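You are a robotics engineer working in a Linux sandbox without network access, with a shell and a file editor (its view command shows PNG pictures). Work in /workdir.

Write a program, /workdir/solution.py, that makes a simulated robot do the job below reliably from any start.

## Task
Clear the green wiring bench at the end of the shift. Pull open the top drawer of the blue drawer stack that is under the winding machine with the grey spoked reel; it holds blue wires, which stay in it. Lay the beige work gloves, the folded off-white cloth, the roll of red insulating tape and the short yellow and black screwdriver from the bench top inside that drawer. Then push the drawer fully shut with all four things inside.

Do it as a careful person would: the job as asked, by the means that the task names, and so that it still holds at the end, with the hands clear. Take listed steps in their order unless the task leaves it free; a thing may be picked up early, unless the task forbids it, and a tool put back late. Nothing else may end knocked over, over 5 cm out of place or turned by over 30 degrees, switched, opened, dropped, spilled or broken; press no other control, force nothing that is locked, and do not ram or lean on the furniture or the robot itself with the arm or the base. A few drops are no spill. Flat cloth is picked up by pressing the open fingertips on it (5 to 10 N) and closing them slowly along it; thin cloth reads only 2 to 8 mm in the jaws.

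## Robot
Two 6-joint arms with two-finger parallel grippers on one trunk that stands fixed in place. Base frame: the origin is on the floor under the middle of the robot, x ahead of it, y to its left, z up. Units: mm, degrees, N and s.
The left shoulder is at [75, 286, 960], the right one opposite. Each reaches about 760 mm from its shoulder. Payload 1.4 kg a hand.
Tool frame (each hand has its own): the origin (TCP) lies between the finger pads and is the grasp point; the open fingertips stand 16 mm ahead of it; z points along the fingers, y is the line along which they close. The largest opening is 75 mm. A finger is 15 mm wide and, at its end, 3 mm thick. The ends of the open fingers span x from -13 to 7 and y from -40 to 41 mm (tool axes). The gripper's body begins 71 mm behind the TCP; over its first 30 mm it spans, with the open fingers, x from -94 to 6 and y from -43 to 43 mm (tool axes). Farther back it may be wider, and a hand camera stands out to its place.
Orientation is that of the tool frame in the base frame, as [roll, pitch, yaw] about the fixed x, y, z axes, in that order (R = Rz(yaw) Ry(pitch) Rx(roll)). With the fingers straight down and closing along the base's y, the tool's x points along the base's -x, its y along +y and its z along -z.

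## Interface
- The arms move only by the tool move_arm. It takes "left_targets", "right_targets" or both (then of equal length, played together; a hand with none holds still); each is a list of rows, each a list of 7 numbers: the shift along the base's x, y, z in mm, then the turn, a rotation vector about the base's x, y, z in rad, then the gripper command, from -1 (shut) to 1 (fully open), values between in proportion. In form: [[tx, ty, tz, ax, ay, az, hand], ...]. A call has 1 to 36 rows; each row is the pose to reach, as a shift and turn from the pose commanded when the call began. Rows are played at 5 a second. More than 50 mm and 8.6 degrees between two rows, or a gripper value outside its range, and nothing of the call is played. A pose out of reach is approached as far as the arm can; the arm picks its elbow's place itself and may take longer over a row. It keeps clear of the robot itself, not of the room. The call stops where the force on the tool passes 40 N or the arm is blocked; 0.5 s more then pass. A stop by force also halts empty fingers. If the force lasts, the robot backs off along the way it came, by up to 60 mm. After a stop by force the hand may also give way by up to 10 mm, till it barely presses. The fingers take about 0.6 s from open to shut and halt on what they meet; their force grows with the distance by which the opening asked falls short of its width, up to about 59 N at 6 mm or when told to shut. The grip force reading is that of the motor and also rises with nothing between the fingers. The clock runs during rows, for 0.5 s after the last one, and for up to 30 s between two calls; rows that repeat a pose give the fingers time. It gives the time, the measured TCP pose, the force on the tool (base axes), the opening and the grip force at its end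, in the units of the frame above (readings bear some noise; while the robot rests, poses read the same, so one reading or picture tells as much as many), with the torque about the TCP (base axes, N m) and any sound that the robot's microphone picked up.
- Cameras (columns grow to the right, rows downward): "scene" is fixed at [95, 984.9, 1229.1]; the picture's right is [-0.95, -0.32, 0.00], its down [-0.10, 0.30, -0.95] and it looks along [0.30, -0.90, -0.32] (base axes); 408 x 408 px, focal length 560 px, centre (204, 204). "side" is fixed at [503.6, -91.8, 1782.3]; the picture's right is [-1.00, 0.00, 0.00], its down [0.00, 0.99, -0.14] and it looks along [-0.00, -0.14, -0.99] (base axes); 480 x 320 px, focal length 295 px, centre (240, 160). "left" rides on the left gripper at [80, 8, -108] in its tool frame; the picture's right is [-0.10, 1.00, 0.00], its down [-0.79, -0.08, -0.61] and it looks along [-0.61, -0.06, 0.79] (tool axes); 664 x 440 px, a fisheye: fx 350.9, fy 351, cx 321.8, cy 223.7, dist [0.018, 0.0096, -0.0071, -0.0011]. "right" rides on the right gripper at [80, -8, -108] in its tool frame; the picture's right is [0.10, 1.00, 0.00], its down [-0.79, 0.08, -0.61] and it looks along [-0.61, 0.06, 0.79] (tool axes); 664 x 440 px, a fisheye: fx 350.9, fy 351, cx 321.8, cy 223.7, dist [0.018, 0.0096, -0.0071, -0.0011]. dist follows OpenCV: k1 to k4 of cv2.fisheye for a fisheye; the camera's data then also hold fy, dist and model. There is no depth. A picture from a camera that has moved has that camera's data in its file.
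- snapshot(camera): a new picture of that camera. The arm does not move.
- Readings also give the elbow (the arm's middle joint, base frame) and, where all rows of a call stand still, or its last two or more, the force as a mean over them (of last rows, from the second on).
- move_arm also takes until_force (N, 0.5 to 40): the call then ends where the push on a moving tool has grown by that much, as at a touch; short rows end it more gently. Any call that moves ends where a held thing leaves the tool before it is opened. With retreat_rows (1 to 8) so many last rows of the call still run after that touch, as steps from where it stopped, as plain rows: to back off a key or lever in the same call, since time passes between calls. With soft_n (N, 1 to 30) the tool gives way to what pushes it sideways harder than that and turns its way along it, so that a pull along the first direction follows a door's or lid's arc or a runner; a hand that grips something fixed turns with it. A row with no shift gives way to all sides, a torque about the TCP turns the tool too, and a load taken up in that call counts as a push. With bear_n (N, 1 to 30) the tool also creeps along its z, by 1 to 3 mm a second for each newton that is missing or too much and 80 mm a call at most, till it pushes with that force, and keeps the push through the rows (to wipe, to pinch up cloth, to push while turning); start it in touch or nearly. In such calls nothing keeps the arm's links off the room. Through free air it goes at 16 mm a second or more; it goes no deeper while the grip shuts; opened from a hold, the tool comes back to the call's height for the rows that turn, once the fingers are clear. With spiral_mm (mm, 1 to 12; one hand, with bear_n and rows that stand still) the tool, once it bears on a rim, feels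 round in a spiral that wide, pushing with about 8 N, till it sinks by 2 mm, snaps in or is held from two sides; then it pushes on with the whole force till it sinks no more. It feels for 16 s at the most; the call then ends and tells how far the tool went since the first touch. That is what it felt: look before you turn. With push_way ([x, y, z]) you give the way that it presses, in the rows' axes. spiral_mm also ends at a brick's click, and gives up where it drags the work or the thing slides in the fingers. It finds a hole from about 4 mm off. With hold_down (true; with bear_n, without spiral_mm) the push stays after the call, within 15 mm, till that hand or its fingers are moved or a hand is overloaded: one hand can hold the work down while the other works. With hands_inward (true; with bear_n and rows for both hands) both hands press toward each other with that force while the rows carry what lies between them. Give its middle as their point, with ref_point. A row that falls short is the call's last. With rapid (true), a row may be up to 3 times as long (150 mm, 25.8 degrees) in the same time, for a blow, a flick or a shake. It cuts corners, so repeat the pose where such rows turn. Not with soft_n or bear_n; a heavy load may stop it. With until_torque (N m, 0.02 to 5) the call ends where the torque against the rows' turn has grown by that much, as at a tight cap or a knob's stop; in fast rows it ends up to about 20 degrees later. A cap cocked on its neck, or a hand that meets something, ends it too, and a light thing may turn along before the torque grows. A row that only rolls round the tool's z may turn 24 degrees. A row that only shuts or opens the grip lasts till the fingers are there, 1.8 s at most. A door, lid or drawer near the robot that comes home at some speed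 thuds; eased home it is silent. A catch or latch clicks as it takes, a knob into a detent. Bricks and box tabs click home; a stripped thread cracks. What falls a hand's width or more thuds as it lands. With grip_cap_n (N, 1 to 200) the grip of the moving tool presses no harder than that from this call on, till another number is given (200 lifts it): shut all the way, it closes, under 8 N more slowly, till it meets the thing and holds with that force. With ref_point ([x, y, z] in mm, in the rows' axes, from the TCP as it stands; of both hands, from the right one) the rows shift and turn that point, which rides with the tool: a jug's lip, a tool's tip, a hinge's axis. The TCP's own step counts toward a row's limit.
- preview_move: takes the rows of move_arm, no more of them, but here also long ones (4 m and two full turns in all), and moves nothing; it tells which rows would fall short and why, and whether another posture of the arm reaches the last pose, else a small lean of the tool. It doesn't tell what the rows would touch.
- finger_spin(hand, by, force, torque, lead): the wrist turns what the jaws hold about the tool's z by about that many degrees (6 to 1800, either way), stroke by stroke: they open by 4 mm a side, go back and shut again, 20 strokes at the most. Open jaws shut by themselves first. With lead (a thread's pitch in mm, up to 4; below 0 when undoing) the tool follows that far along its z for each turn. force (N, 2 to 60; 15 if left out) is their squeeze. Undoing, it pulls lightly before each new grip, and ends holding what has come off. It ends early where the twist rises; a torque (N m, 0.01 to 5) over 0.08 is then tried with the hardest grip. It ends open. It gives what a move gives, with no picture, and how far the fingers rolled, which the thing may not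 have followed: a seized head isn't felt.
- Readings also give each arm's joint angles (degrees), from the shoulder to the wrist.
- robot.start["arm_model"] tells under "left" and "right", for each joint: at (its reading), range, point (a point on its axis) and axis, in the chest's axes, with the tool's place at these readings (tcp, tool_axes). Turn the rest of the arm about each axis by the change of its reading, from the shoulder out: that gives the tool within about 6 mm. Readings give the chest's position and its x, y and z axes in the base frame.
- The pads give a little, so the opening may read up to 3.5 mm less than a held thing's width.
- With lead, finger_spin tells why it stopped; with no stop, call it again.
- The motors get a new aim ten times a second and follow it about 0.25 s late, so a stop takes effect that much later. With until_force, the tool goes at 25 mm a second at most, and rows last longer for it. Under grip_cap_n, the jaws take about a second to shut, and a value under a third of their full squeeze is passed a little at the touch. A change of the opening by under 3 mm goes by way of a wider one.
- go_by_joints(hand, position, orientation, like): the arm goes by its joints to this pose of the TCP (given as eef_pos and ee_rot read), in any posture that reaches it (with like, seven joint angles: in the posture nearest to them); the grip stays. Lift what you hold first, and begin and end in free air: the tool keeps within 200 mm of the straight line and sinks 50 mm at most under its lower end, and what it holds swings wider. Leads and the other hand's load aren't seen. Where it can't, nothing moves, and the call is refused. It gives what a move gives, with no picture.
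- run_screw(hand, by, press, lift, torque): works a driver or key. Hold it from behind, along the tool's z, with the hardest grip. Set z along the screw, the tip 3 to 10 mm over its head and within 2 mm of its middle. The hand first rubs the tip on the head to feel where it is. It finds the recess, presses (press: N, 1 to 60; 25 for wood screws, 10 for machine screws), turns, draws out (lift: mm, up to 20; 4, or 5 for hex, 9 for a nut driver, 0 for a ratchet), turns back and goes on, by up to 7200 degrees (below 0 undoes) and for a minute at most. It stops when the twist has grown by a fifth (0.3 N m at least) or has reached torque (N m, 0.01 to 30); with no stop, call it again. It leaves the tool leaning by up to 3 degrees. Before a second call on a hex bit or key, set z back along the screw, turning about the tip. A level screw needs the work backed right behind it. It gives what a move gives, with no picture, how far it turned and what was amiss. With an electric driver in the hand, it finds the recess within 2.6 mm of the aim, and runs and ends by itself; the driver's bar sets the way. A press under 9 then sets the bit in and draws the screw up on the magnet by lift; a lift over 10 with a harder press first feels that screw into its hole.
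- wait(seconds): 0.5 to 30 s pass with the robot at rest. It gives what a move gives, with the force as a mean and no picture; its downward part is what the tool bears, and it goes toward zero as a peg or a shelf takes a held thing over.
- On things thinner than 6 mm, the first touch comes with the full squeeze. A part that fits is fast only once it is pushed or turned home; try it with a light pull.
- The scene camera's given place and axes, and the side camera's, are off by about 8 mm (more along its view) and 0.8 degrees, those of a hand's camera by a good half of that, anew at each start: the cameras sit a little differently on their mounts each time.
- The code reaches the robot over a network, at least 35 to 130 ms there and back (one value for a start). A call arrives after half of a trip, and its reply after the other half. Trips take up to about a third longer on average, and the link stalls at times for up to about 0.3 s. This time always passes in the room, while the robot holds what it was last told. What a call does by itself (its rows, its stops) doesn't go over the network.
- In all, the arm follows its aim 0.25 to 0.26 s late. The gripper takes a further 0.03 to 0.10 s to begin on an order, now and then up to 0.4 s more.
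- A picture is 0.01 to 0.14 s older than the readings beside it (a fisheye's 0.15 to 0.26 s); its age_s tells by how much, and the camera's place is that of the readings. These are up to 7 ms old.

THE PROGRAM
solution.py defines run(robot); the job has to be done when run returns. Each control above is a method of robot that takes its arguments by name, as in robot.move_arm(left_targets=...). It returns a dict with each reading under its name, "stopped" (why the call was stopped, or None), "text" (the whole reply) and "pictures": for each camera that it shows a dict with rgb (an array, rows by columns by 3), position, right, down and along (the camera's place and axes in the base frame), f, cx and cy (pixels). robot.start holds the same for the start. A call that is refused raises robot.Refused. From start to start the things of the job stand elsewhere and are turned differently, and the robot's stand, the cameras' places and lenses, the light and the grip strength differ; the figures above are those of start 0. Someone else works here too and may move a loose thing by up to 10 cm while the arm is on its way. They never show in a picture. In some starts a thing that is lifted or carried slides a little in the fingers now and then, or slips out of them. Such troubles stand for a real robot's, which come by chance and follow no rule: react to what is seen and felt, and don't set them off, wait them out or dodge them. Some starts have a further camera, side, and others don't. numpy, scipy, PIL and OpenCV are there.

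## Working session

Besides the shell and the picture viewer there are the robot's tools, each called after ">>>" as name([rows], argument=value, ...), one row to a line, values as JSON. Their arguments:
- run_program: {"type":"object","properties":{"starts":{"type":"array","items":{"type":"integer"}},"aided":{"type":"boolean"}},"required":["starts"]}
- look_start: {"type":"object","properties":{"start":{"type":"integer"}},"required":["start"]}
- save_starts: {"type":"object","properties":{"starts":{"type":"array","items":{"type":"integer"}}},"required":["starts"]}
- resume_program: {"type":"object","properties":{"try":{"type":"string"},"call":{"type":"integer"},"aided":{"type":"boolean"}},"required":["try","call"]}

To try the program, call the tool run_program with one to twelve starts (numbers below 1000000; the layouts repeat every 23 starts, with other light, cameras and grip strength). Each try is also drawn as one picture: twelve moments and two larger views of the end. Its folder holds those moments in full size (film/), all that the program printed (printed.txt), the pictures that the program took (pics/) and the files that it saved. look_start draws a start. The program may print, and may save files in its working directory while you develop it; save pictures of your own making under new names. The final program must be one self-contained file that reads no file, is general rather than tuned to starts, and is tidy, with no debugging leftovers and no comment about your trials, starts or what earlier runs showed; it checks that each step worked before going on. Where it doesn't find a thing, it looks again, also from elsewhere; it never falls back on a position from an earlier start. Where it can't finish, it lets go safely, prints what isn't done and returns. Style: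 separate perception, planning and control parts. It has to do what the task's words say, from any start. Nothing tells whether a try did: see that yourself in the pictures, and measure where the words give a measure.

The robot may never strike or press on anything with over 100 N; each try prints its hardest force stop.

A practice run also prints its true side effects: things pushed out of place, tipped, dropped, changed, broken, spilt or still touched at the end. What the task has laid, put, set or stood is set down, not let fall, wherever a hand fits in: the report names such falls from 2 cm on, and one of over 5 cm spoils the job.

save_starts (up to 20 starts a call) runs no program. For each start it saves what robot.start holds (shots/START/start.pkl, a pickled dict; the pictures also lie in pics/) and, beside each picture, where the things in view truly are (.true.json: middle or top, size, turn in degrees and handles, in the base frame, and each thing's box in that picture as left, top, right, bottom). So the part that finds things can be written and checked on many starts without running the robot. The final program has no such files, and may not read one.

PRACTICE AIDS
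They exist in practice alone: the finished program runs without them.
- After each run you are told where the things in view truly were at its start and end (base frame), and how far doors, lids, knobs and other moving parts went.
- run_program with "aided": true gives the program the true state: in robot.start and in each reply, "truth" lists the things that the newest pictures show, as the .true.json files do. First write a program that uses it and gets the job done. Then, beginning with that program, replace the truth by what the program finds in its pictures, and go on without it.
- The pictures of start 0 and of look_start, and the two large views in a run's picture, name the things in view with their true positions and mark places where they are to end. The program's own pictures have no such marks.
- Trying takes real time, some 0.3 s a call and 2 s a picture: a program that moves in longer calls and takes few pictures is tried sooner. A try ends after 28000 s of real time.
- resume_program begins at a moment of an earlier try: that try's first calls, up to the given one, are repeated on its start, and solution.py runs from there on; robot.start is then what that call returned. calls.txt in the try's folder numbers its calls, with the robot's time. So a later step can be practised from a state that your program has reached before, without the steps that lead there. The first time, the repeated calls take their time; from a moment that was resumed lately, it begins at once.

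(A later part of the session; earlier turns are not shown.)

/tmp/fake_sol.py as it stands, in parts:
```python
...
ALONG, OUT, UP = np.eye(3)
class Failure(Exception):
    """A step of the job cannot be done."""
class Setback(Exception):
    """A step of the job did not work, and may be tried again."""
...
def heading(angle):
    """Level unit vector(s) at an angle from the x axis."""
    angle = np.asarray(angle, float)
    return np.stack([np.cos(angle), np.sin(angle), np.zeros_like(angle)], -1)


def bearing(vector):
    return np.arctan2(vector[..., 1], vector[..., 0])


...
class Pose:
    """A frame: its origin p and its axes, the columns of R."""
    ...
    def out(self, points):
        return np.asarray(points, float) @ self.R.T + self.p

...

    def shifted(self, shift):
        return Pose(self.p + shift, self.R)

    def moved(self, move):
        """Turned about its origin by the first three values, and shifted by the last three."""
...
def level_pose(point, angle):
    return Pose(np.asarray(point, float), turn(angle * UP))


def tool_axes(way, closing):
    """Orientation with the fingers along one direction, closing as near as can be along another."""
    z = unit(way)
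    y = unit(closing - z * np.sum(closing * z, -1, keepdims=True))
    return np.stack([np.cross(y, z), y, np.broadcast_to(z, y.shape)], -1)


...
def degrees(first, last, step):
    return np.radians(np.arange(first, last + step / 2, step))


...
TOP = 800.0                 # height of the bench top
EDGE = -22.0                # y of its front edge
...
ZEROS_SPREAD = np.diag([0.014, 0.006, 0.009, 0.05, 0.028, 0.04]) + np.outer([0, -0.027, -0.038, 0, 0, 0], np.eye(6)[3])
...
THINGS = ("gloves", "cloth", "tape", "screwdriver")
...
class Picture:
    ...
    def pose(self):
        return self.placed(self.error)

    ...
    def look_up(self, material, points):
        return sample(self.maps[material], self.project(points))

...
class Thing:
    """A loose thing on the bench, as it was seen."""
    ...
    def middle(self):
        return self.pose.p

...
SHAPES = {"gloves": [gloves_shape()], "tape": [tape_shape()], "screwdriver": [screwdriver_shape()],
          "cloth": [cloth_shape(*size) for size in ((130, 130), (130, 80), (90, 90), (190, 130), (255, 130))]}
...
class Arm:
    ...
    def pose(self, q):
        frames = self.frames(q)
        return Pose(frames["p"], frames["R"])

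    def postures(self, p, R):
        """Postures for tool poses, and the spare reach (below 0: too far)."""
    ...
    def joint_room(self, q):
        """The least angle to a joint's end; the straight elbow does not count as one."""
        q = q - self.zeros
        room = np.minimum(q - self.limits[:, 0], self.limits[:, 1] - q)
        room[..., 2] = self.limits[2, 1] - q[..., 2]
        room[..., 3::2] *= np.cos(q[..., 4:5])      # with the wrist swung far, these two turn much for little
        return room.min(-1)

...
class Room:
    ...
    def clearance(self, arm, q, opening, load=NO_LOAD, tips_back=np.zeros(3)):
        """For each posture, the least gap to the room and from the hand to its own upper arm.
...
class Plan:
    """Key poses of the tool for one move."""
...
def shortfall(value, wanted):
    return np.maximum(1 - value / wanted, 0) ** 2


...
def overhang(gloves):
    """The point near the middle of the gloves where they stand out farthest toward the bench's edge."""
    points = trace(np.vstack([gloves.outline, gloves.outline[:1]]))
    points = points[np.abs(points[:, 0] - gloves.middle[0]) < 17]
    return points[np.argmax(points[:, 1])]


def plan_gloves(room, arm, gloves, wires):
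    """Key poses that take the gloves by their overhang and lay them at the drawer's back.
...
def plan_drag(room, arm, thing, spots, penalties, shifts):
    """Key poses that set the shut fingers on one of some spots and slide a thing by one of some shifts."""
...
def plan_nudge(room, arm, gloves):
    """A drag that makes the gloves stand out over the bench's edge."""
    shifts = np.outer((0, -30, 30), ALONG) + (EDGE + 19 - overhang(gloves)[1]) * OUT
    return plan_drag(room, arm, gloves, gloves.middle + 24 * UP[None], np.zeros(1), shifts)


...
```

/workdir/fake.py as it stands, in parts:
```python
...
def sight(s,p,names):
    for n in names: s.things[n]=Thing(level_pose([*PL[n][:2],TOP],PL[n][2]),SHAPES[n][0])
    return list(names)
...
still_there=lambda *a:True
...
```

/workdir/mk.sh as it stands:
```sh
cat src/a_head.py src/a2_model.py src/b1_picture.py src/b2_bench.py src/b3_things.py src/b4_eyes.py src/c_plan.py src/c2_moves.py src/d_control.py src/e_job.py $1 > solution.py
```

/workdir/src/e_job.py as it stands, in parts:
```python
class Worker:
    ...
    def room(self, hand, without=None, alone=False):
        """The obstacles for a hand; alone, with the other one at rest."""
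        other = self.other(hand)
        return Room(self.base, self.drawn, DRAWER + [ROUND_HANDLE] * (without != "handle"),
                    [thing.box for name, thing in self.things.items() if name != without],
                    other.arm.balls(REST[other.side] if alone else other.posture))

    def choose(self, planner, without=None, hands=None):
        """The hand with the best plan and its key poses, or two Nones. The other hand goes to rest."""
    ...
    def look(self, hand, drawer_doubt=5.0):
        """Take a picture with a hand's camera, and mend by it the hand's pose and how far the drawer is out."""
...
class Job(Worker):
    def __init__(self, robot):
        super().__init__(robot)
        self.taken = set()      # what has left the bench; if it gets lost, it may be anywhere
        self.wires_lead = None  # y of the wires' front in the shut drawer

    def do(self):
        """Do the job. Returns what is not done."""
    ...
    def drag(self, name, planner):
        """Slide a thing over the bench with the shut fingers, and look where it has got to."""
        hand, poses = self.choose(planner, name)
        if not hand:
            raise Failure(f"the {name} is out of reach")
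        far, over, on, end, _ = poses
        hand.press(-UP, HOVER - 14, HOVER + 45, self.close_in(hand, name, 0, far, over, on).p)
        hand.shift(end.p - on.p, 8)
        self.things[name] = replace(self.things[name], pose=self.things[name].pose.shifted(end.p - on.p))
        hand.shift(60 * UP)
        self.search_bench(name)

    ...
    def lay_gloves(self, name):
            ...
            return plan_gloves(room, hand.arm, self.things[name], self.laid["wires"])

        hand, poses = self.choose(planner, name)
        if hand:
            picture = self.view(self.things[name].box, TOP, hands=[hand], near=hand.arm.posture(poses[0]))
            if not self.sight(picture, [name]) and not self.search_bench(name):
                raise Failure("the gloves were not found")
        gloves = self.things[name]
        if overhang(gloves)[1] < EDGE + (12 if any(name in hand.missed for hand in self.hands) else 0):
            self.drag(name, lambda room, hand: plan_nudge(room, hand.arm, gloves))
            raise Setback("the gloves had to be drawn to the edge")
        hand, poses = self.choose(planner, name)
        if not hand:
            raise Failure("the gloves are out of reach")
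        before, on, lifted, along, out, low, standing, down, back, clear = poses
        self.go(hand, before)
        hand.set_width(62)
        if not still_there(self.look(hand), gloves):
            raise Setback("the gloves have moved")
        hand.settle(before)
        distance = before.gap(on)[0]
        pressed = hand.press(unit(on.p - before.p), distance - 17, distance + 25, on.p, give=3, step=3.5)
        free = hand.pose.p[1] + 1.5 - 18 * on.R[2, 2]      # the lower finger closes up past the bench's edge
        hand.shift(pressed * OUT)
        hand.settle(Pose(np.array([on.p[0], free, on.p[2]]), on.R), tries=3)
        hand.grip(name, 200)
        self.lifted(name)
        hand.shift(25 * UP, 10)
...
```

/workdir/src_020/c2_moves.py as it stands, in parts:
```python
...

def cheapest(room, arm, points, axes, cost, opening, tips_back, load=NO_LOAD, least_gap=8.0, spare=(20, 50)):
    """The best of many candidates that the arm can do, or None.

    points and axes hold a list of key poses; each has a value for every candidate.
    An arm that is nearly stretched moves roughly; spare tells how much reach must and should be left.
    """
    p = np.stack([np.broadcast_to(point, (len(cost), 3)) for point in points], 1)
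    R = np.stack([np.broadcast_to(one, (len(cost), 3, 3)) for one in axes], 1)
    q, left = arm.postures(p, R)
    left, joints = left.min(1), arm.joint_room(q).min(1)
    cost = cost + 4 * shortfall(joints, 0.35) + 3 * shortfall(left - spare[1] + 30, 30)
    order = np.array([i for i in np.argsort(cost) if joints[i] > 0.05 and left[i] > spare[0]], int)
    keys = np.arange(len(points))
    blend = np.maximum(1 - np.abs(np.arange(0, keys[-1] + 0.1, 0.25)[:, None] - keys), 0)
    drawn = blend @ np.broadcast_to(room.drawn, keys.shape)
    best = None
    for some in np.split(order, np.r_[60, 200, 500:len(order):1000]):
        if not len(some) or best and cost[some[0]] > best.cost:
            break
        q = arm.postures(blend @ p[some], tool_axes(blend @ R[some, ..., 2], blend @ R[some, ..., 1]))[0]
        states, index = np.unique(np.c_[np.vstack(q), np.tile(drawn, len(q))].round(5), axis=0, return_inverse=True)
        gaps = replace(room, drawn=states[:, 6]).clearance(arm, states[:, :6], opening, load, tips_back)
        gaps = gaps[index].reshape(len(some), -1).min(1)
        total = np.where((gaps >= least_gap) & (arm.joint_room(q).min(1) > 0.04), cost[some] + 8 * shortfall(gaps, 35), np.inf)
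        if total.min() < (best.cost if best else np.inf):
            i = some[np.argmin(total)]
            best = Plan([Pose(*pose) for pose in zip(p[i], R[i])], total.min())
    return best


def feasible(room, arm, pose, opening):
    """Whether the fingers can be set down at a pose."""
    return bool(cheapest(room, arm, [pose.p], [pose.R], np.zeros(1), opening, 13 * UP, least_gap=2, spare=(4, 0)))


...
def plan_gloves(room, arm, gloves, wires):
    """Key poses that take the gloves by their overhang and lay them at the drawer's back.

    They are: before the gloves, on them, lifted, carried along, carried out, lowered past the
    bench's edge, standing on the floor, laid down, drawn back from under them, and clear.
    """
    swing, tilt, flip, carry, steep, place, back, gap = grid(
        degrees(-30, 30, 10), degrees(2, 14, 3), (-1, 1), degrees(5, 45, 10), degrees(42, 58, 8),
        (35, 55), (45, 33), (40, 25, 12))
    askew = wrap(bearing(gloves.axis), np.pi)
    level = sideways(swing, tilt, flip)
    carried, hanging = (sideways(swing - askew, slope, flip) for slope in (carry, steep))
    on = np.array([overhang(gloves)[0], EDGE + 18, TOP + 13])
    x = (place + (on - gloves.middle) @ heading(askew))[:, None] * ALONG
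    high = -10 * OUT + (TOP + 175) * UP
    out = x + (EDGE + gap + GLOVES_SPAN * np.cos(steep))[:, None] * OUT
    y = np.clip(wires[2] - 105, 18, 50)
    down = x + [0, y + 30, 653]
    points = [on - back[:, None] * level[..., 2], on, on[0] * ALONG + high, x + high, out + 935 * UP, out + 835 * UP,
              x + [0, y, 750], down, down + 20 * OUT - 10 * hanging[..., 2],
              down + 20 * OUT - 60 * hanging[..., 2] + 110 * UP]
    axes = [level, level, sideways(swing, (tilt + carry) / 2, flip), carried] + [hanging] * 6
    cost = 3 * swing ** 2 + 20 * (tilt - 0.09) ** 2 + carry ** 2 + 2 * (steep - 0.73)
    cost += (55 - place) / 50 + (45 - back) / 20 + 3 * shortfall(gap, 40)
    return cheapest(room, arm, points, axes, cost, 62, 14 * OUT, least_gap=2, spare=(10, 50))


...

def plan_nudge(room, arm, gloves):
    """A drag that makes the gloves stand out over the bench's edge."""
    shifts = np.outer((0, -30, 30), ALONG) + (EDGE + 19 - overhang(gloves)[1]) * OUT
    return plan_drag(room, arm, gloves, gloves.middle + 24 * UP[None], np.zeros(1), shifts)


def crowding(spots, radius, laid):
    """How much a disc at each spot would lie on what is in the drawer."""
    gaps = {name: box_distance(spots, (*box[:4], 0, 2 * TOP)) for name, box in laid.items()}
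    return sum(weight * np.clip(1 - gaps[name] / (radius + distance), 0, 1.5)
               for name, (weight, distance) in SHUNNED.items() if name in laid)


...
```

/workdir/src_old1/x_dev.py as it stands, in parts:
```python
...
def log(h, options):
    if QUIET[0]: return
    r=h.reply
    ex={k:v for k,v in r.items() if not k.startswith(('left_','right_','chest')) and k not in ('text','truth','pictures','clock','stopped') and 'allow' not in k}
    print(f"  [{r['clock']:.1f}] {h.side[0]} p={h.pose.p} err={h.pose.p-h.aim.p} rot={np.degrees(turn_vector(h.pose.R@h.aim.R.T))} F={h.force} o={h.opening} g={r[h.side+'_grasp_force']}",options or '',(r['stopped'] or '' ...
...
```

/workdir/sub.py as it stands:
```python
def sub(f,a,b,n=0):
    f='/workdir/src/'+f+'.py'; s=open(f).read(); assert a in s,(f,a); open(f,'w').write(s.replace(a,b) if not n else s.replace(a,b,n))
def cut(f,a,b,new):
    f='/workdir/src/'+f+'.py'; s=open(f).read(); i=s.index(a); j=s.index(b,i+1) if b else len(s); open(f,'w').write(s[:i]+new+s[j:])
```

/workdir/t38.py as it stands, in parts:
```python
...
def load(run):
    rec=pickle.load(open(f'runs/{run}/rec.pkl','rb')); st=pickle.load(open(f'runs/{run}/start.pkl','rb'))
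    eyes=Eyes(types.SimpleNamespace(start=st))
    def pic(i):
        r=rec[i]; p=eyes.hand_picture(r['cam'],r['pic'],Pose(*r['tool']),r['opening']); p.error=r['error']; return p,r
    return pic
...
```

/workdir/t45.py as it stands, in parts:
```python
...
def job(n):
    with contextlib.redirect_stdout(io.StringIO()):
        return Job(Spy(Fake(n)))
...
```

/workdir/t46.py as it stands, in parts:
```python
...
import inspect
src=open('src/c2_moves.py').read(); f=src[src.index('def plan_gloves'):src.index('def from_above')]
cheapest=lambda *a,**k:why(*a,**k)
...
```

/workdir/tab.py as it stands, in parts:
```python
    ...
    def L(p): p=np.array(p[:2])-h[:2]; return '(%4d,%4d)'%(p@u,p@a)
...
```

```bash
cd /workdir && python - <<'E'
from sub import *
sub('c2_moves',"(35, 55), (45, 33), (40, 25, 12))","(-5, 15, 35, 55), (45, 33), (40, 25, 12))")
cut('c2_moves','def plan_nudge','def crowding','''def plan_nudge(room, arm, gloves, wires):
    """A drag that makes the gloves stand out over the bench's edge, at a place where the arm can take them."""
    for along in (0, 30, -30, 60, -60, 100, -100):
        shift = along * ALONG + (EDGE + 19 - overhang(gloves)[1]) * OUT
        if plan_gloves(room, arm, gloves.shifted(shift), wires):
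            plan = plan_drag(room, arm, gloves, gloves.middle + 24 * UP[None], np.zeros(1), shift[None])
            if plan:
                return plan
    return None


''')
sub('e_job','''        if overhang(gloves)[1] < EDGE + (12 if any(name in hand.missed for hand in self.hands) else 0):
            self.drag(name, lambda room, hand: plan_nudge(room, hand.arm, gloves))
            raise Setback("the gloves had to be drawn to the edge")
        hand, poses = self.choose(planner, name)
        if not hand:
            raise Failure("the gloves are out of reach")
''','''        hand, poses = self.choose(planner, name)
        if not hand or overhang(gloves)[1] < EDGE + 12 * any(name in one.missed for one in self.hands):
            self.drag(name, lambda room, hand: plan_nudge(room, hand.arm, gloves, self.laid["wires"]))
            raise Setback("the gloves had to be drawn to where they can be gripped")
''')
sub('e_job',"replace(self.things[name], pose=self.things[name].pose.shifted(end.p - on.p))","self.things[name].shifted(end.p - on.p)")
E
sed -n 1,131p src/b3_things.py; cat t38.py
```

```text
# =============================================================================
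# Perception: the loose things
# =============================================================================

GRID = 4.0                              # mm between the points of a view from above
WORK_AREA = (-760, 250, -560, EDGE)
GOOD_MATCH = 0.71
LEAST_DENSITY = {"gloves": 0.1, "cloth": 0.25, "tape": 0.15, "screwdriver": 0.008}
TELLTALES = {"gloves": ("beige", 3000), "cloth": ("cream", 2500), "tape": ("red", 500),     # colour, square mm
             "screwdriver": ("yellow", 90), "wires": ("violet", 1500)}


@dataclass
class Shape:
    """How a thing looks that lies on level ground, with its origin on the ground under its middle.

    Each part is a material, whether it is there (1) or not (-1), and points with their normals.
    The first part's material is the one that gives the thing away.
    """
    corners: np.ndarray
    height: float
    symmetry: float         # the least turn that leaves it alike
    parts: list


@dataclass
class Thing:
    """A loose thing on the bench, as it was seen."""
    pose: Pose
    shape: Shape

    @property
    def middle(self):
        return self.pose.p

    @property
    def axis(self):
        return self.pose.R[:, 0]

    @property
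    def place(self):
        return np.r_[self.middle[:2], bearing(self.axis)]

    @property
    def outline(self):
        return self.pose.out(self.shape.corners)

    @property
    def box(self):
        return *box_round(self.outline)[:4], TOP, TOP + self.shape.height

    def follow(self, earlier, pose):
        """A pose that was meant for an earlier sight of the thing, moved along with it."""
        spin = wrap(bearing(self.axis) - bearing(earlier.axis), min(self.shape.symmetry, np.pi) or 1e-9)
        return level_pose(self.middle, spin) @ pose.shifted(-earlier.middle)


def polygon(*corners):
    """A closed level line through some corners, anticlockwise."""
    return np.array([(x, y, 0) for x, y in corners + corners[:1]], float)


def rim(line, step):
    """Points along a closed level line, and its outward normals."""
    points = trace(line, 0.0, step)
    return points, np.cross(unit(trace(line, 0.1, step) - points), UP)


def slab(line, height, step):
    """Points and normals on the top and the sides of an upright prism."""
    low, high = line.min(0), line.max(0)
    spots = np.stack(grid(*(np.linspace(a + 3, b - 3, int((b - a) / step) + 1) for a, b in zip(low[:2], high[:2]))), -1)
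    spots = spots[[cv2.pointPolygonTest(line[:, :2].astype(np.float32), tuple(spot), False) > 0 for spot in spots]]
    points, normals = rim(line, step)
    return (np.vstack([np.c_[spots, np.full(len(spots), height)], points - 2 * normals + height / 2 * UP]),
            np.vstack([np.tile(UP, (len(spots), 1)), normals + 0.2 * UP]))


def surroundings(line, height, step, gap):
    """Points just outside an upright prism: on the ground if seen from their side, else level with its top."""
    points, normals = rim(line, step)
    points = points + gap * normals
    return np.vstack([points, points + height * UP]), np.vstack([normals, -normals]) + 0.3 * UP


def turned_part(*profile):
    """Points and normals on a body of revolution that lies along x; the profile gives x, radius and slope."""
    x, radius, slope = (np.repeat(column, 9)[:, None] for column in np.array(profile, float).T)
    radial = np.tile(heading(degrees(-30, 210, 30))[:, [2, 0, 1]], (len(profile), 1))
    return x * ALONG + radius * radial + 16.5 * UP, unit(radial - slope * ALONG)


def tape_shape():
    circle = heading(degrees(0, 360, 20))
    up = np.tile(UP, (len(circle), 1))
    red = (np.vstack([22 * circle + 19 * UP, 29 * circle + 19 * UP, 31 * circle + 3 * UP, 31 * circle + 11 * UP]),
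           np.vstack([up, up, circle, circle]))
    return Shape(31 * circle[:-1], 19, 0, [("red", 1, *red), ("red", -1, *surroundings(31 * circle, 19, 10, 3))])


def screwdriver_shape():
    """Its origin is under the middle of the handle."""
    line = polygon((-25, -17), (27, -17), (70, -3), (70, 3), (27, 17), (-25, 17))
    butt = turned_part((-24, 6, 4), (-21, 12, 1.2), (-17, 16, 0.5))
    collar = turned_part((20, 13, 0), (24, 13, 0), (27, 9, -5))
    grip = turned_part((-11, 17, 0), (-3, 17, 0), (5, 16.5, -0.1), (13, 14.5, -0.3))
    shaft = np.arange(34, 68, 3)[:, None] * ALONG + 15 * UP
    return Shape(line[:-1], 33, 2 * np.pi, [("yellow", 1, *np.hstack([butt, collar])), ("grey", 1, *grip),
                                            ("grey", 1, shaft, np.tile(UP, (len(shaft), 1))),
                                            ("ground", 1, *surroundings(line, 25, 8, 5))])


def gloves_shape():
    """The fingers point along x; the upper glove's thumb is on the side of y."""
    hand = polygon((-54, -63), (95, -63), (119, 8), (108, 50), (58, 52), (52, 70), (30, 72), (-10, 54), (-48, 54))
    cuff = polygon((-133, -70), (-56, -63), (-50, 54), (-127, 68))
    line = np.vstack([cuff[:1], hand[1:-1], cuff[3:]])
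    return Shape(line[:-1], 26, 2 * np.pi, [("beige", 1, *slab(hand, 19, 14)), ("white", 1, *slab(cuff, 15, 20)),
                                            ("beige", -1, *surroundings(hand, 19, 12, 5))])


def cloth_shape(length, width):
    line = polygon((-1, -1), (1, -1), (1, 1), (-1, 1)) * [length / 2, width / 2, 0]
    return Shape(line[:-1], 14, np.pi / 2 if length == width else np.pi,
                 [("white", 1, *slab(line, 6, 12)), ("pale", -1, *surroundings(line, 8, 12, 5))])


SHAPES = {"gloves": [gloves_shape()], "tape": [tape_shape()], "screwdriver": [screwdriver_shape()],
          "cloth": [cloth_shape(*size) for size in ((130, 130), (130, 80), (90, 90), (190, 130), (255, 130))]}


import sys,pickle,re,types
exec(open('/tmp/fake_sol.py').read())
def load(run):
    rec=pickle.load(open(f'runs/{run}/rec.pkl','rb')); st=pickle.load(open(f'runs/{run}/start.pkl','rb'))
    eyes=Eyes(types.SimpleNamespace(start=st))
    def pic(i):
        r=rec[i]; p=eyes.hand_picture(r['cam'],r['pic'],Pose(*r['tool']),r['opening']); p.error=r['error']; return p,r
    return pic
def draw(img,p,line,col):
    uv=p.project(trace(np.array(line,float),step=6))
    for u,v in uv[np.isfinite(uv).all(1)]: cv2.circle(img,(int(u*2),int(v*2)),1,col,-1)
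if __name__=='__main__':
    pic=load('019_start94'); out=[]
    for i in (4,7):
        p,r=pic(i); img=cv2.resize(r['pic']['rgb'],None,fx=2,fy=2); d=r['drawn']
        for s in (-1,1):
            draw(img,p,[[s*217,-20,718],[s*217,d-50,718]],(255,0,0))
            draw(img,p,[[s*203,-20,737],[s*203,d-50,737]],(255,255,0))
            draw(img,p,[[s*215,-20,605],[s*215,d-50,605]],(0,255,255))
        draw(img,p,[[-215,d-53,605],[215,d-53,605]],(0,255,255))
        out.append(img[:700])
    cv2.imwrite('v/wall2.png',np.vstack(out)[...,::-1])
```

```bash
cd /workdir && python - <<'E'
from sub import *
sub('b3_things','''    def follow(self, earlier, pose):''','''    def shifted(self, shift):
        return Thing(self.pose.shifted(shift), self.shape)

    def follow(self, earlier, pose):''')
E
python fake.py "[]"; cat > t47.py <<'E'
exec(open('t38.py').read().split("if __name__")[0])
import glob
np.set_printoptions(precision=0,suppress=True,linewidth=200)
def scores(picture, gloves):
    eye, (material, _, points, _) = picture.pose.p, gloves.shape.parts[0]
    angles, offsets = degrees(-165, -15, 1), np.arange(-110, 111, 10)
    line = eye * [1, 1, 0] + heading(angles) * ((gloves.middle[1] + 30 - eye[1]) / np.sin(angles))[:, None]
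    shown = picture.look_up(material, line + (TOP + np.arange(8, 35, 3))[:, None, None] * UP).max(0)
    spans = bearing(gloves.pose.out(points) + offsets[:, None, None] * ALONG - eye)
    covered = (angles > spans.min(1, keepdims=True)) & (angles < spans.max(1, keepdims=True))
    return covered @ np.nan_to_num(2 * shown - 1), shown, line
ims=[]
for run in sorted(glob.glob('runs/020*')):
    run=run[5:]; pic=load(run); L=open(f'runs/{run}/log.txt').read().splitlines()
    for j,l in enumerate(L):
        if l.startswith('    still'):
            i=int(L[j-1].split()[1]); p,r=pic(i); g=Thing(Pose(*r['things']['gloves']),SHAPES['gloves'][0])
            s,sh,line=scores(p,g); print(run,i,l,s)
            print('   ',''.join('?' if np.isnan(v) else '#' if v>.5 else '.' for v in sh))
            if '81' in run: ims.append(r['pic']['rgb'])
cv2.imwrite('v/a.png',np.hstack(ims)[...,::-1])
E
python t47.py
```

```text
020_start100 7     still True [ 8. 10. 13. 15. 18. 21. 24. 26. 30. 35. 41. 44. 42. 39. 37. 35. 33. 31. 29. 27. 25. 23. 21.]
    ????????????????????????????????????????????????????????.........##############################################????????????????????????????????????????
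020_start69 7     still True [12. 15. 17. 19. 22. 24. 26. 28. 29. 31. 33. 34. 35. 36. 37. 36. 33. 30. 28. 25. 22. 21. 20.]
    ???????????????????????????????????????????????????????????????????????????????????????..#.######################################........#?????????????
020_start75 7     still True [12. 14. 17. 19. 21. 22. 24. 26. 27. 28. 29. 27. 26. 25. 25. 26. 25. 24. 21. 19. 18. 15. 13.]
    ????????????????????????????????????????????????????????????????????????????????????????????????....#.################################..........#.###??
020_start81 7     still False [ 0.  3.  5.  7.  9. 10. 12. 13. 15. 16. 17. 18. 19. 20. 21. 23. 25. 27. 27. 27. 26. 23. 22.]
    ????????????????????????????????????????????????????????????????????????????????????????????????..........###############################......#####???
020_start81 9     still True [ 9. 11. 14. 16. 17. 19. 21. 22. 24. 25. 27. 28. 29. 28. 28. 27. 28. 30. 28. 25. 24. 22. 20.]
    ??????????????????????????????????????????????????????????????????????????????????????????????????.....################################.........#..#.??
020_start84 11     still True [10. 13. 18. 21. 25. 26. 29. 33. 37. 37. 39. 37. 35. 33. 31. 28. 26. 23. 20. 17. 14. 11.  8.]
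    ?????????????????........##...##..#######################################??????????????????????????????????????????????????????????????????????????????
```

View /workdir/v/a.png

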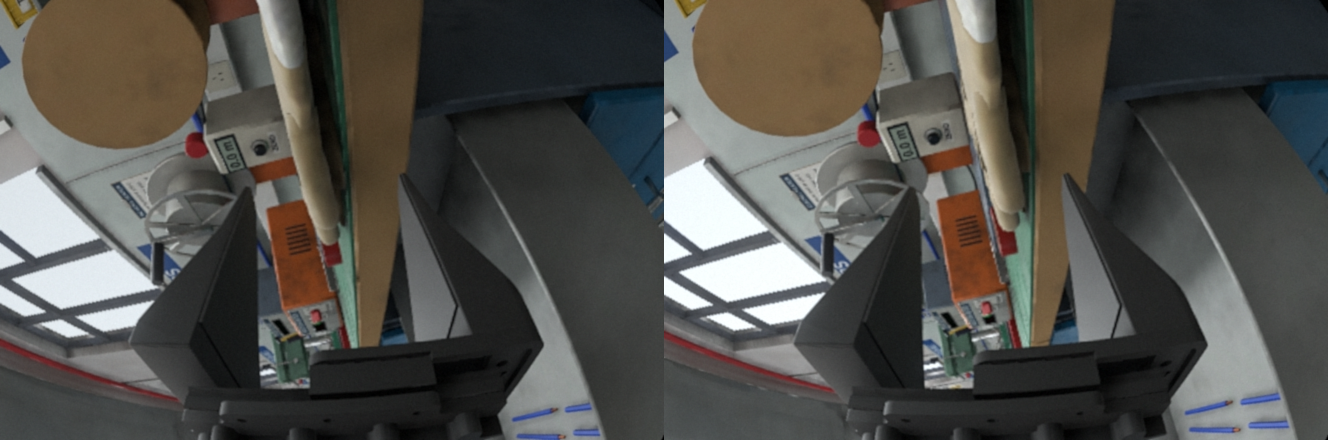

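```bash
cd /workdir && sed -i 's/degrees(-165, -15, 1)/degrees(-156, -24, 1)/' t47.py src/b3_things.py && sed -i "s/glob.glob('runs\/020\*')/glob.glob('runs\/020*')+glob.glob('runs\/019*')/" t47.py && python t47.py | grep -v "^    " ; cat > t48.py <<'E'
exec(open('t45.py').read().split("if __name__=='__main__':\n    np")[0])
import os
rng=np.random.default_rng(int(os.environ.get('S',0)))
for n in eval(os.environ['L']):
    J=job(n); J.drawn={3:343,8:345}.get(n,375); out=[]
    for nme in THINGS: J.sight(None,[nme])
    g0=J.things['gloves']
    for k in range(6):
        g=Thing(level_pose(g0.middle+np.r_[rng.normal(size=2)*[6,5],0],rng.normal()*.04),g0.shape)
        cs=[]
        for h in J.hands:
            h.arm.zeros=ZEROS_SPREAD@rng.normal(size=6)
            p=plan_gloves(J.room(h,'gloves',True),h.arm,g,(-136,148,J.drawn-211,244))
            if p: cs.append('%s%.1f@%.0f'%(h.side[0],p.cost,p.poses[7].p[0]))
        out.append('/'.join(cs) or 'NONE')
    print(n,*out,flush=True)
E
python fake.py "[]"; (L="[3,8,0,12,2]" OMP_NUM_THREADS=1 python t48.py > /tmp/f1.txt & L="[1,4,5,6,7,15]" OMP_NUM_THREADS=1 python t48.py > /tmp/f2.txt; wait); cat /tmp/f1.txt /tmp/f2.txt
```

```text
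019_start107 15     still True [ 9. 12. 14. 17. 21. 22. 27. 31. 33. 37. 39. 40. 38. 36. 33. 31. 28. 25. 22. 19. 16. 13. 10.]
019_start56 7     still True [14. 16. 20. 22. 25. 28. 31. 33. 35. 37. 39. 41. 41. 37. 34. 30. 27. 25. 23. 21. 19. 18. 16.]
019_start94 11     still False [ 7.  9. 11. 12. 15. 19. 23. 27. 32. 34. 35. 37. 35. 32. 30. 28. 26. 23. 20. 18. 15. 12.  9.]
019_start94 13     still False [ 6.  8.  9. 11. 15. 19. 22. 27. 31. 33. 35. 37. 35. 33. 31. 28. 26. 23. 21. 18. 15. 12.  9.]
019_start94 15     still True [ 6.  8. 10. 12. 16. 19. 24. 28. 32. 34. 36. 36. 34. 32. 30. 28. 25. 23. 20. 17. 14. 11.  8.]
020_start100 7     still True [ 8. 10. 13. 15. 18. 21. 24. 26. 30. 35. 41. 44. 42. 39. 37. 35. 33. 31. 29. 27. 25. 23. 21.]
020_start69 7     still True [12. 15. 17. 19. 22. 24. 26. 28. 29. 31. 33. 34. 35. 36. 37. 36. 33. 30. 28. 25. 22. 21. 20.]
020_start75 7     still True [12. 14. 17. 19. 21. 22. 24. 26. 27. 28. 29. 27. 26. 25. 25. 26. 25. 24. 21. 19. 18. 16. 14.]
020_start81 7     still False [ 0.  3.  5.  7.  9. 10. 12. 13. 15. 16. 17. 18. 19. 20. 21. 23. 25. 27. 27. 27. 26. 24. 23.]
020_start81 9     still True [ 9. 11. 14. 16. 17. 19. 21. 22. 24. 25. 27. 28. 29. 28. 28. 27. 28. 30. 28. 25. 24. 22. 20.]
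020_start84 11     still True [10. 13. 18. 21. 25. 26. 29. 33. 37. 37. 39. 37. 35. 33. 31. 28. 26. 23. 20. 17. 14. 11.  8.]
    plan_gloves 3.9 s65 [ 45. 115. 797.  90.] [-18.  37.  82.  16. -49. -62.]
    plan_gloves 3.5 s74 [ 39. 116. 798.  90.] [-19.  39.  85.  12. -46. -65.]
    plan_gloves 3.5 s62 [ 41. 116. 798.  90.] [-18.  39.  85.  13. -47. -64.]
    plan_gloves 4.6 s43 [ 50. 114. 796.  90.] [-17.  34.  76.  21. -52. -59.]
    plan_gloves 4.6 s58 [ 49. 114. 796.  90.] [-17.  34.  77.  20. -52. -60.]
    plan_gloves 4.0 s54 [ 46. 115. 797.  90.] [-18.  36.  81.  17. -50. -62.]
3 l3.9@13 l3.5@10 l3.5@12 l4.6@16 l4.6@16 l4.0@14
    plan_gloves 3.7 s38 [ 39. 118. 798.  90.] [-27.  35.  79.   8. -42. -74.]
    plan_gloves 4.8 s33 [ 45. 117. 797.  90.] [-26.  33.  76.  11. -45. -72.]
    plan_gloves 4.5 s31 [ 42. 118. 798.  90.] [-26.  35.  78.   9. -43. -73.]
    plan_gloves 4.9 s43 [ 76. 120. 800.  90.] [-24.  38.  81.   8. -37. -72.]
    plan_gloves 3.3 s44 [ 38. 118. 798.  90.] [-27.  36.  80.   7. -40. -74.]
    plan_gloves 3.1 s39 [ 54. 119. 799.  90.] [-26.  36.  80.   8. -40. -73.]
8 l3.7@10 l4.8@14 l4.5@12 l4.9@53 l3.3@10 l3.1@28
    plan_gloves 1.1 s59 [ 65. 138. 808.  90.] [ -8.  47.  85.  14. -15. -61.]
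    plan_gloves 1.1 s67 [ 58. 138. 808.  90.] [ -9.  49.  89.  10. -12. -63.]
    plan_gloves 1.2 s70 [ 58. 138. 808.  90.] [-10.  49.  89.  10. -11. -63.]
    plan_gloves 0.9 s60 [ 61. 138. 808.  90.] [ -9.  48.  88.  11. -13. -62.]
    plan_gloves 1.1 s58 [ 65. 138. 809.  90.] [ -8.  47.  85.  14. -16. -61.]
    plan_gloves 1.1 s64 [ 62. 138. 808.  90.] [ -8.  48.  87.  12. -14. -62.]
0 l1.1@74 l1.1@69 l1.2@70 l0.9@72 l1.1@74 l1.1@72
    plan_gloves 1.3 s43 [ 57. 138. 808.  90.] [ -4.  44.  79.  16. -15. -59.]
    plan_gloves 1.1 s60 [ 45. 136. 806.  90.] [ -9.  48.  89.   4.  -2. -63.]
    plan_gloves 1.4 s55 [ 54. 137. 807.  90.] [ -7.  46.  85.   8.  -7. -61.]
    plan_gloves 1.3 s58 [ 48. 136. 806.  90.] [ -8.  47.  88.   6.  -5. -62.]
    plan_gloves 1.4 s57 [ 55. 137. 807.  90.] [ -7.  46.  85.   8.  -7. -61.]
    plan_gloves 1.6 s47 [ 61. 138. 808.  90.] [ -4.  43.  76.  18. -17. -58.]
12 l1.3@70 l1.1@67 l1.4@73 l1.3@70 l1.4@74 l1.6@72
    plan_gloves 0.7 s88 [ 75. 132. 814.  90.] [-16.  79. 132.   6.   6.  76.]
    plan_gloves 7.0 s38 [-15. 139. 799.  90.] [ 65.  37.  76.   1. -23. -49.]
    plan_gloves 0.7 s83 [ 75. 132. 814.  90.] [-16.  79. 132.   6.   7.  76.]
    plan_gloves 5.9 s35 [-15. 139. 798.  90.] [ 64.  37.  77.  -0. -23. -49.]
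    plan_gloves 0.9 s103 [ 69. 132. 814.  90.] [-19.  78. 131.   7.  10.  74.]
    plan_gloves 4.8 s38 [-21. 138. 798.  90.] [ 64.  38.  81.  -4. -20. -50.]
    plan_gloves 0.8 s102 [ 76. 132. 814.  90.] [-16.  80. 132.   6.   6.  77.]
    plan_gloves 6.7 s36 [-14. 140. 799.  90.] [ 65.  37.  75.   2. -24. -49.]
    plan_gloves 0.7 s79 [ 76. 132. 814.  90.] [-16.  80. 132.   6.   6.  77.]
    plan_gloves 0.8 s74 [ 68. 132. 814.  90.] [-22.  75. 128.  10.  18.  70.]
    plan_gloves 6.6 s31 [-11. 140. 799.  90.] [ 65.  36.  74.   3. -24. -48.]
2 l0.7@73/r7.0@13 l0.7@73/r5.9@13 l0.9@70/r4.8@10 l0.8@74/r6.7@14 l0.7@73 l0.8@76/r6.6@16
    plan_gloves 0.9 s47 [ 65. 138. 808.  90.] [-16.  45.  81.  14. -10. -68.]
    plan_gloves 0.9 s54 [ 58. 138. 808.  90.] [-18.  46.  83.  12.  -7. -69.]
    plan_gloves 0.9 s43 [ 61. 138. 808.  90.] [-17.  46.  83.  12.  -8. -69.]
    plan_gloves 1.0 s50 [ 71. 144. 803.  90.] [-13.  44.  87.   1. -18. -68.]
    plan_gloves 1.1 s43 [ 69. 138. 809.  90.] [-15.  43.  78.  17. -13. -67.]
    plan_gloves 1.0 s59 [ 65. 144. 803.  90.] [-15.  45.  90.  -2. -15. -70.]
1 l0.9@73 l0.9@70 l0.9@72 l1.0@76 l1.1@76 l1.0@74
    plan_gloves 1.1 s48 [ 69. 132. 814.  90.] [-12.  46.  78.  31. -16. -61.]
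    plan_gloves 1.1 s66 [ 75. 139. 809.  90.] [ -9.  47.  85.  19. -23. -61.]
    plan_gloves 0.9 s63 [ 72. 139. 809.  90.] [-10.  48.  87.  17. -22. -61.]
    plan_gloves 1.2 s64 [ 76. 139. 809.  90.] [ -9.  46.  83.  20. -25. -60.]
    plan_gloves 1.1 s53 [ 68. 132. 814.  90.] [-13.  47.  79.  30. -15. -62.]
    plan_gloves 1.0 s53 [ 64. 132. 814.  90.] [-13.  48.  80.  28. -13. -63.]
4 l1.1@70 l1.1@74 l0.9@72 l1.2@73 l1.1@70 l1.0@68
    plan_gloves 1.0 s62 [ 75. 139. 809.  90.] [ -9.  47.  85.  19. -23. -61.]
    plan_gloves 0.9 s47 [ 68. 132. 814.  90.] [-12.  47.  78.  30. -15. -62.]
    plan_gloves 1.0 s49 [ 68. 132. 814.  90.] [-12.  47.  78.  30. -15. -62.]
    plan_gloves 0.9 s63 [ 71. 139. 809.  90.] [-10.  48.  87.  16. -21. -62.]
    plan_gloves 1.0 s61 [ 76. 139. 809.  90.] [ -9.  46.  84.  19. -24. -60.]
    plan_gloves 1.0 s67 [ 72. 139. 809.  90.] [-10.  48.  86.  17. -22. -61.]
5 l1.0@74 l0.9@70 l1.0@70 l0.9@72 l1.0@74 l1.0@72
    plan_gloves 1.0 s48 [ 57. 144. 802.  90.] [-11.  42.  85.  -0. -13. -68.]
    plan_gloves 1.1 s45 [ 55. 144. 802.  90.] [-12.  43.  86.  -1. -13. -68.]
    plan_gloves 1.2 s57 [ 54. 142. 801.  90.] [-14.  44.  90.  -6.  -5. -70.]
    plan_gloves 1.1 s59 [ 48. 142. 801.  90.] [-15.  45.  91.  -8.  -2. -71.]
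    plan_gloves 1.2 s59 [ 55. 142. 801.  90.] [-14.  44.  89.  -6.  -5. -70.]
    plan_gloves 1.1 s49 [ 51. 136. 806.  90.] [-16.  44.  82.   9.   1. -68.]
6 l1.0@70 l1.1@67 l1.2@73 l1.1@70 l1.2@74 l1.1@72
    plan_gloves 1.1 s65 [ 75. 139. 809.  90.] [ -9.  46.  84.  19. -24. -60.]
    plan_gloves 0.9 s58 [ 75. 139. 809.  90.] [ -9.  47.  85.  19. -24. -60.]
    plan_gloves 1.2 s53 [ 69. 132. 814.  90.] [-12.  46.  77.  31. -16. -61.]
    plan_gloves 1.2 s66 [ 76. 139. 809.  90.] [ -8.  46.  83.  20. -25. -60.]
    plan_gloves 0.9 s57 [ 76. 139. 809.  90.] [ -9.  46.  84.  20. -25. -60.]
    plan_gloves 1.2 s63 [ 79. 139. 809.  90.] [ -8.  45.  82.  21. -25. -59.]
7 l1.1@73 l0.9@73 l1.2@70 l1.2@74 l0.9@73 l1.2@76
    plan_gloves 0.7 s90 [ 75. 132. 814.  90.] [-16.  79. 132.   6.   7.  76.]
    plan_gloves 5.6 s33 [-15. 139. 798.  90.] [ 65.  37.  76.   0. -23. -49.]
    plan_gloves 0.7 s93 [ 71. 132. 814.  90.] [-18.  78. 131.   7.  10.  74.]
    plan_gloves 5.4 s41 [-19. 138. 798.  90.] [ 64.  38.  80.  -4. -21. -50.]
    plan_gloves 0.7 s92 [ 69. 132. 814.  90.] [-19.  78. 130.   7.  11.  73.]
    plan_gloves 5.6 s46 [-21. 138. 797.  90.] [ 63.  39.  81.  -5. -20. -50.]
    plan_gloves 0.7 s85 [ 75. 132. 814.  90.] [-17.  79. 132.   6.   7.  76.]
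    plan_gloves 6.8 s38 [-15. 139. 798.  90.] [ 64.  37.  77.  -0. -23. -49.]
    plan_gloves 0.8 s103 [ 68. 132. 814.  90.] [-20.  78. 130.   7.  11.  73.]
    plan_gloves 5.1 s43 [-21. 138. 797.  90.] [ 63.  39.  82.  -6. -20. -51.]
    plan_gloves 0.7 s91 [ 72. 132. 814.  90.] [-18.  79. 131.   6.   9.  75.]
    plan_gloves 6.1 s43 [-18. 139. 798.  90.] [ 64.  38.  79.  -2. -22. -50.]
15 l0.7@73/r5.6@13 l0.7@72/r5.4@12 l0.7@70/r5.6@10 l0.7@73/r6.8@13 l0.8@70/r5.1@10 l0.7@71/r6.1@11
```

```bash
cd /workdir && python - <<'E'
from sub import *
sub('e_job','''        if not still_there(self.look(hand), gloves):
            raise Setback("the gloves have moved")
''','''        if not still_there(self.look(hand), gloves) and np.linalg.norm(gloves.middle - self.doubted) > 15:
            self.doubted = gloves.middle
            raise Setback("the gloves seem to have moved")
''')
sub('e_job','''        self.wires_lead = None  # y of the wires' front in the shut drawer
''','''        self.wires_lead = None  # y of the wires' front in the shut drawer
        self.doubted = 0 * UP   # a place of the gloves that has been checked again from above
''')
E
python fake.py "[]"; (OMP_NUM_THREADS=1 python fake.py "[3]" "{}" x | sed -f f.sed > /tmp/f1.txt; OMP_NUM_THREADS=1 python fake.py "[3]" "{'gloves':np.array([-70,-30,0])}" x | sed -f f.sed >> /tmp/f1.txt &  OMP_NUM_THREADS=1 python fake.py "[8]" "{}" x | sed -f f.sed > /tmp/f2.txt;  OMP_NUM_THREADS=1 python fake.py "[8,0]" "{'gloves':np.array([-70,0,0])}" x | sed -f f.sed >> /tmp/f2.txt; wait); cat /tmp/f1.txt /tmp/f2.txt | cut -c1-900
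```

```text
Still running in the background as job /tmp/bash_jobs.1000/b04eedb7615e (pid 8674).
```

```bash
cat /tmp/f1.txt /tmp/f2.txt | cut -c1-900; ps aux | grep fake | head
```

```text
3 142s pull 5.0 s67 | pull 10.4 s93 | gl 3.1 s51 | gl 3.1 s51 | pinch 2.2 s90 | spread 4.3 s158 [ 13 35 656 74.] | transfer 3.6 s48 | sd 3.3 s40 [110 75 622 75.] | transfer 4.6 s177 | sd 4.5 s168 [-130 90 622 0.] | dr 3.0 s67 | dr 3.0 s67 | dr 12.9 s29 | OK | clock 194
8 84s pull 5.3 s75 | pull 8.7 s88 | gl 3.7 s40 | gl 3.7 s40 | pinch 2.4 s43 | spread 3.7 s173 [ 13 35 656 71.] | transfer 2.2 s42 | sd 1.8 s54 [170 90 628 90.] | transfer 3.7 s150 | sd 3.0 s188 [-130 90 625 15.] | dr 3.3 s75 | dr 3.3 s75 | dr 7.8 s56 | OK | clock 231
8 136s pull 5.3 s75 | pull 8.7 s88 | gl 4.4 s40 | gl 1.7 s52 | gl 9.5 s42 | drag 1.9 s173 | now at [-227.4 -69 -0 ] | the gl had to be drawn to where they can be gripped | gl 1.7 s52 | gl 9.5 s42 | gl 1.7 s52 | gl 9.5 s42 | pinch 2.4 s43 | spread 3.8 s132 [ 58 35 656 71.] | transfer 4.0 s66 | sd 3.7 s35 [150 75 622 90.] | transfer 1.5 s155 | sd 1.0 s152 [-170 75 625 60.] | dr 3.3 s75 | dr 3.3 s75 | dr 7.8 s56 | OK | clock 236
0 23s pull 0.7 s49 | pull 7.7 s47 | gl 1.3 s61 | gl 1.3 s61 | pinch 1.8 s68 | spread 2.9 s45 [-41 100 656 5.] | drag 3.8 s36 | now at [-86.6 -79.7 0 ] | transfer 3.2 s49 | sd 2.9 s43 [-110 105 622 15.] | transfer 13.1 s256 | sd 7.0 s42 [-130 30 633 15.] | dr 0.7 s69 | dr 0.7 s69 | dr 10.6 s44 | OK | clock 210
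agent     8713  0.0  0.0   4320  2644 ?        S    14:00   0:00 grep fake
```

```bash
cd /workdir && sleep 100; cat /tmp/f1.txt | cut -c1-1200; kill -- -$(cat /tmp/bash_jobs.1000/b04eedb7615e/pid); python - <<'E'
from sub import *
cut('c2_moves','''    keys = np.arange(len(points))''','def feasible','''    best = None
    for some in np.split(order, np.r_[60, 200, 500:len(order):1000]):
        if not len(some) or best and cost[some[0]] > best.cost:
            break
        for step in (1, 0.25):      # the key poses first, then the ways between them
            gaps = least_gaps(room, arm, p[some], R[some], step, opening, load, tips_back)
            some, gaps = some[gaps >= least_gap], gaps[gaps >= least_gap]
            if not len(some):
                break
        total = cost[some] + 8 * shortfall(gaps, 35)
        if len(some) and (not best or total.min() < best.cost):
            i = some[np.argmin(total)]
            best = Plan([Pose(*pose) for pose in zip(p[i], R[i])], total.min())
    return best


''')
sub('c2_moves','def cheapest(','''def least_gaps(room, arm, p, R, step, *hand):
    """For each of some rows of key poses, the least gap to the room at steps along it."""
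    keys = np.arange(p.shape[1])
    blend = np.maximum(1 - np.abs(np.arange(0, keys[-1] + 0.1, step)[:, None] - keys), 0)
    drawn = blend @ np.broadcast_to(room.drawn, keys.shape)
    q = arm.postures(blend @ p, tool_axes(blend @ R[..., 2], blend @ R[..., 1]))[0]
    states, index = np.unique(np.c_[np.vstack(q), np.tile(drawn, len(q))].round(5), axis=0, return_inverse=True)
    gaps = replace(room, drawn=states[:, 6]).clearance(arm, states[:, :6], *hand)
    return np.where(arm.joint_room(q).min(1) > 0.04, gaps[index].reshape(len(q), -1).min(1), -np.inf)


def cheapest(''')
E
python fake.py "[]"; (OMP_NUM_THREADS=1 timeout 400 python fake.py "[3]" "{'gloves':np.array([-70,-30,0])}" x | sed -f f.sed > /tmp/f1.txt &  OMP_NUM_THREADS=1 timeout 400 python fake.py "[8,0]" "{}" x | sed -f f.sed > /tmp/f2.txt; wait); cat /tmp/f1.txt /tmp/f2.txt | cut -c1-1200
```

```text
3 142s pull 5.0 s67 | pull 10.4 s93 | gl 3.1 s51 | gl 3.1 s51 | pinch 2.2 s90 | spread 4.3 s158 [ 13 35 656 74.] | transfer 3.6 s48 | sd 3.3 s40 [110 75 622 75.] | transfer 4.6 s177 | sd 4.5 s168 [-130 90 622 0.] | dr 3.0 s67 | dr 3.0 s67 | dr 12.9 s29 | OK | clock 194
3 149s pull 5.0 s67 | pull 10.4 s93 | gl 4.1 s70 | gl 1.9 s61 | the gl is out of reach | pinch 2.2 s90 | spread 3.1 s171 [ -2 35 656 74.] | transfer 0.5 s48 | sd 0.2 s53 [ 90 75 622 60.] | transfer 8.6 s177 | sd 2.0 s154 [-150 45 638 45.] | gl 4.1 s70 | drag 9.6 s10 | now at [-267.4 -69 -0 ] | the gl had to be drawn to where they can be gripped | gl 4.1 s70 | gl 4.1 s70 | dr 3.0 s67 | dr 3.0 s67 | dr 12.9 s29 | OK | clock 232
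8 39s pull 5.3 s75 | pull 8.7 s88 | gl 3.7 s40 | gl 3.7 s40 | pinch 2.4 s43 | spread 3.7 s173 [ 13 35 656 71.] | transfer 2.2 s42 | sd 1.8 s54 [170 90 628 90.] | transfer 3.7 s150 | sd 3.0 s188 [-130 90 625 15.] | dr 3.3 s75 | dr 3.3 s75 | dr 7.8 s56 | OK | clock 231
0 25s pull 0.7 s49 | pull 7.7 s47 | gl 1.2 s66 | gl 1.2 s66 | pinch 1.8 s68 | spread 2.9 s45 [-41 100 656 5.] | drag 3.8 s36 | now at [-86.6 -79.7 0 ] | transfer 3.2 s49 | sd 2.9 s43 [-110 105 622 15.] | transfer 13.1 s256 | sd 7.0 s42 [-130 30 633 15.] | dr 0.7 s69 | dr 0.7 s69 | dr 10.6 s44 | OK | clock 212
```

```bash
cd /workdir && ps aux | grep -c "fake.py" ; sed -n '/^def least_gaps/,/^def feasible/p' src/c2_moves.py; sed -n '/^def plan_nudge/,/^def crowding/p' src/c2_moves.py
```

```text
1
def least_gaps(room, arm, p, R, step, *hand):
    """For each of some rows of key poses, the least gap to the room at steps along it."""
    keys = np.arange(p.shape[1])
    blend = np.maximum(1 - np.abs(np.arange(0, keys[-1] + 0.1, step)[:, None] - keys), 0)
    drawn = blend @ np.broadcast_to(room.drawn, keys.shape)
    q = arm.postures(blend @ p, tool_axes(blend @ R[..., 2], blend @ R[..., 1]))[0]
    states, index = np.unique(np.c_[np.vstack(q), np.tile(drawn, len(q))].round(5), axis=0, return_inverse=True)
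    gaps = replace(room, drawn=states[:, 6]).clearance(arm, states[:, :6], *hand)
    return np.where(arm.joint_room(q).min(1) > 0.04, gaps[index].reshape(len(q), -1).min(1), -np.inf)


def cheapest(room, arm, points, axes, cost, opening, tips_back, load=NO_LOAD, least_gap=8.0, spare=(20, 50)):
    """The best of many candidates that the arm can do, or None.

    points and axes hold a list of key poses; each has a value for every candidate.
    An arm that is nearly stretched moves roughly; spare tells how much reach must and should be left.
    """
    p = np.stack([np.broadcast_to(point, (len(cost), 3)) for point in points], 1)
    R = np.stack([np.broadcast_to(one, (len(cost), 3, 3)) for one in axes], 1)
    q, left = arm.postures(p, R)
    left, joints = left.min(1), arm.joint_room(q).min(1)
    cost = cost + 4 * shortfall(joints, 0.35) + 3 * shortfall(left - spare[1] + 30, 30)
    order = np.array([i for i in np.argsort(cost) if joints[i] > 0.05 and left[i] > spare[0]], int)
    best = None
    for some in np.split(order, np.r_[60, 200, 500:len(order):1000]):
        if not len(some) or best and cost[some[0]] > best.cost:
            break
        for step in (1, 0.25):      # the key poses first, then the ways between them
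            gaps = least_gaps(room, arm, p[some], R[some], step, opening, load, tips_back)
            some, gaps = some[gaps >= least_gap], gaps[gaps >= least_gap]
            if not len(some):
                break
        total = cost[some] + 8 * shortfall(gaps, 35)
        if len(some) and (not best or total.min() < best.cost):
            i = some[np.argmin(total)]
            best = Plan([Pose(*pose) for pose in zip(p[i], R[i])], total.min())
    return best


def feasible(room, arm, pose, opening):
def plan_nudge(room, arm, gloves, wires):
    """A drag that makes the gloves stand out over the bench's edge, at a place where the arm can take them."""
    for along in (0, 30, -30, 60, -60, 100, -100):
        shift = along * ALONG + (EDGE + 19 - overhang(gloves)[1]) * OUT
        if plan_gloves(room, arm, gloves.shifted(shift), wires):
            plan = plan_drag(room, arm, gloves, gloves.middle + 24 * UP[None], np.zeros(1), shift[None])
            if plan:
                return plan
    return None


def crowding(spots, radius, laid):
```

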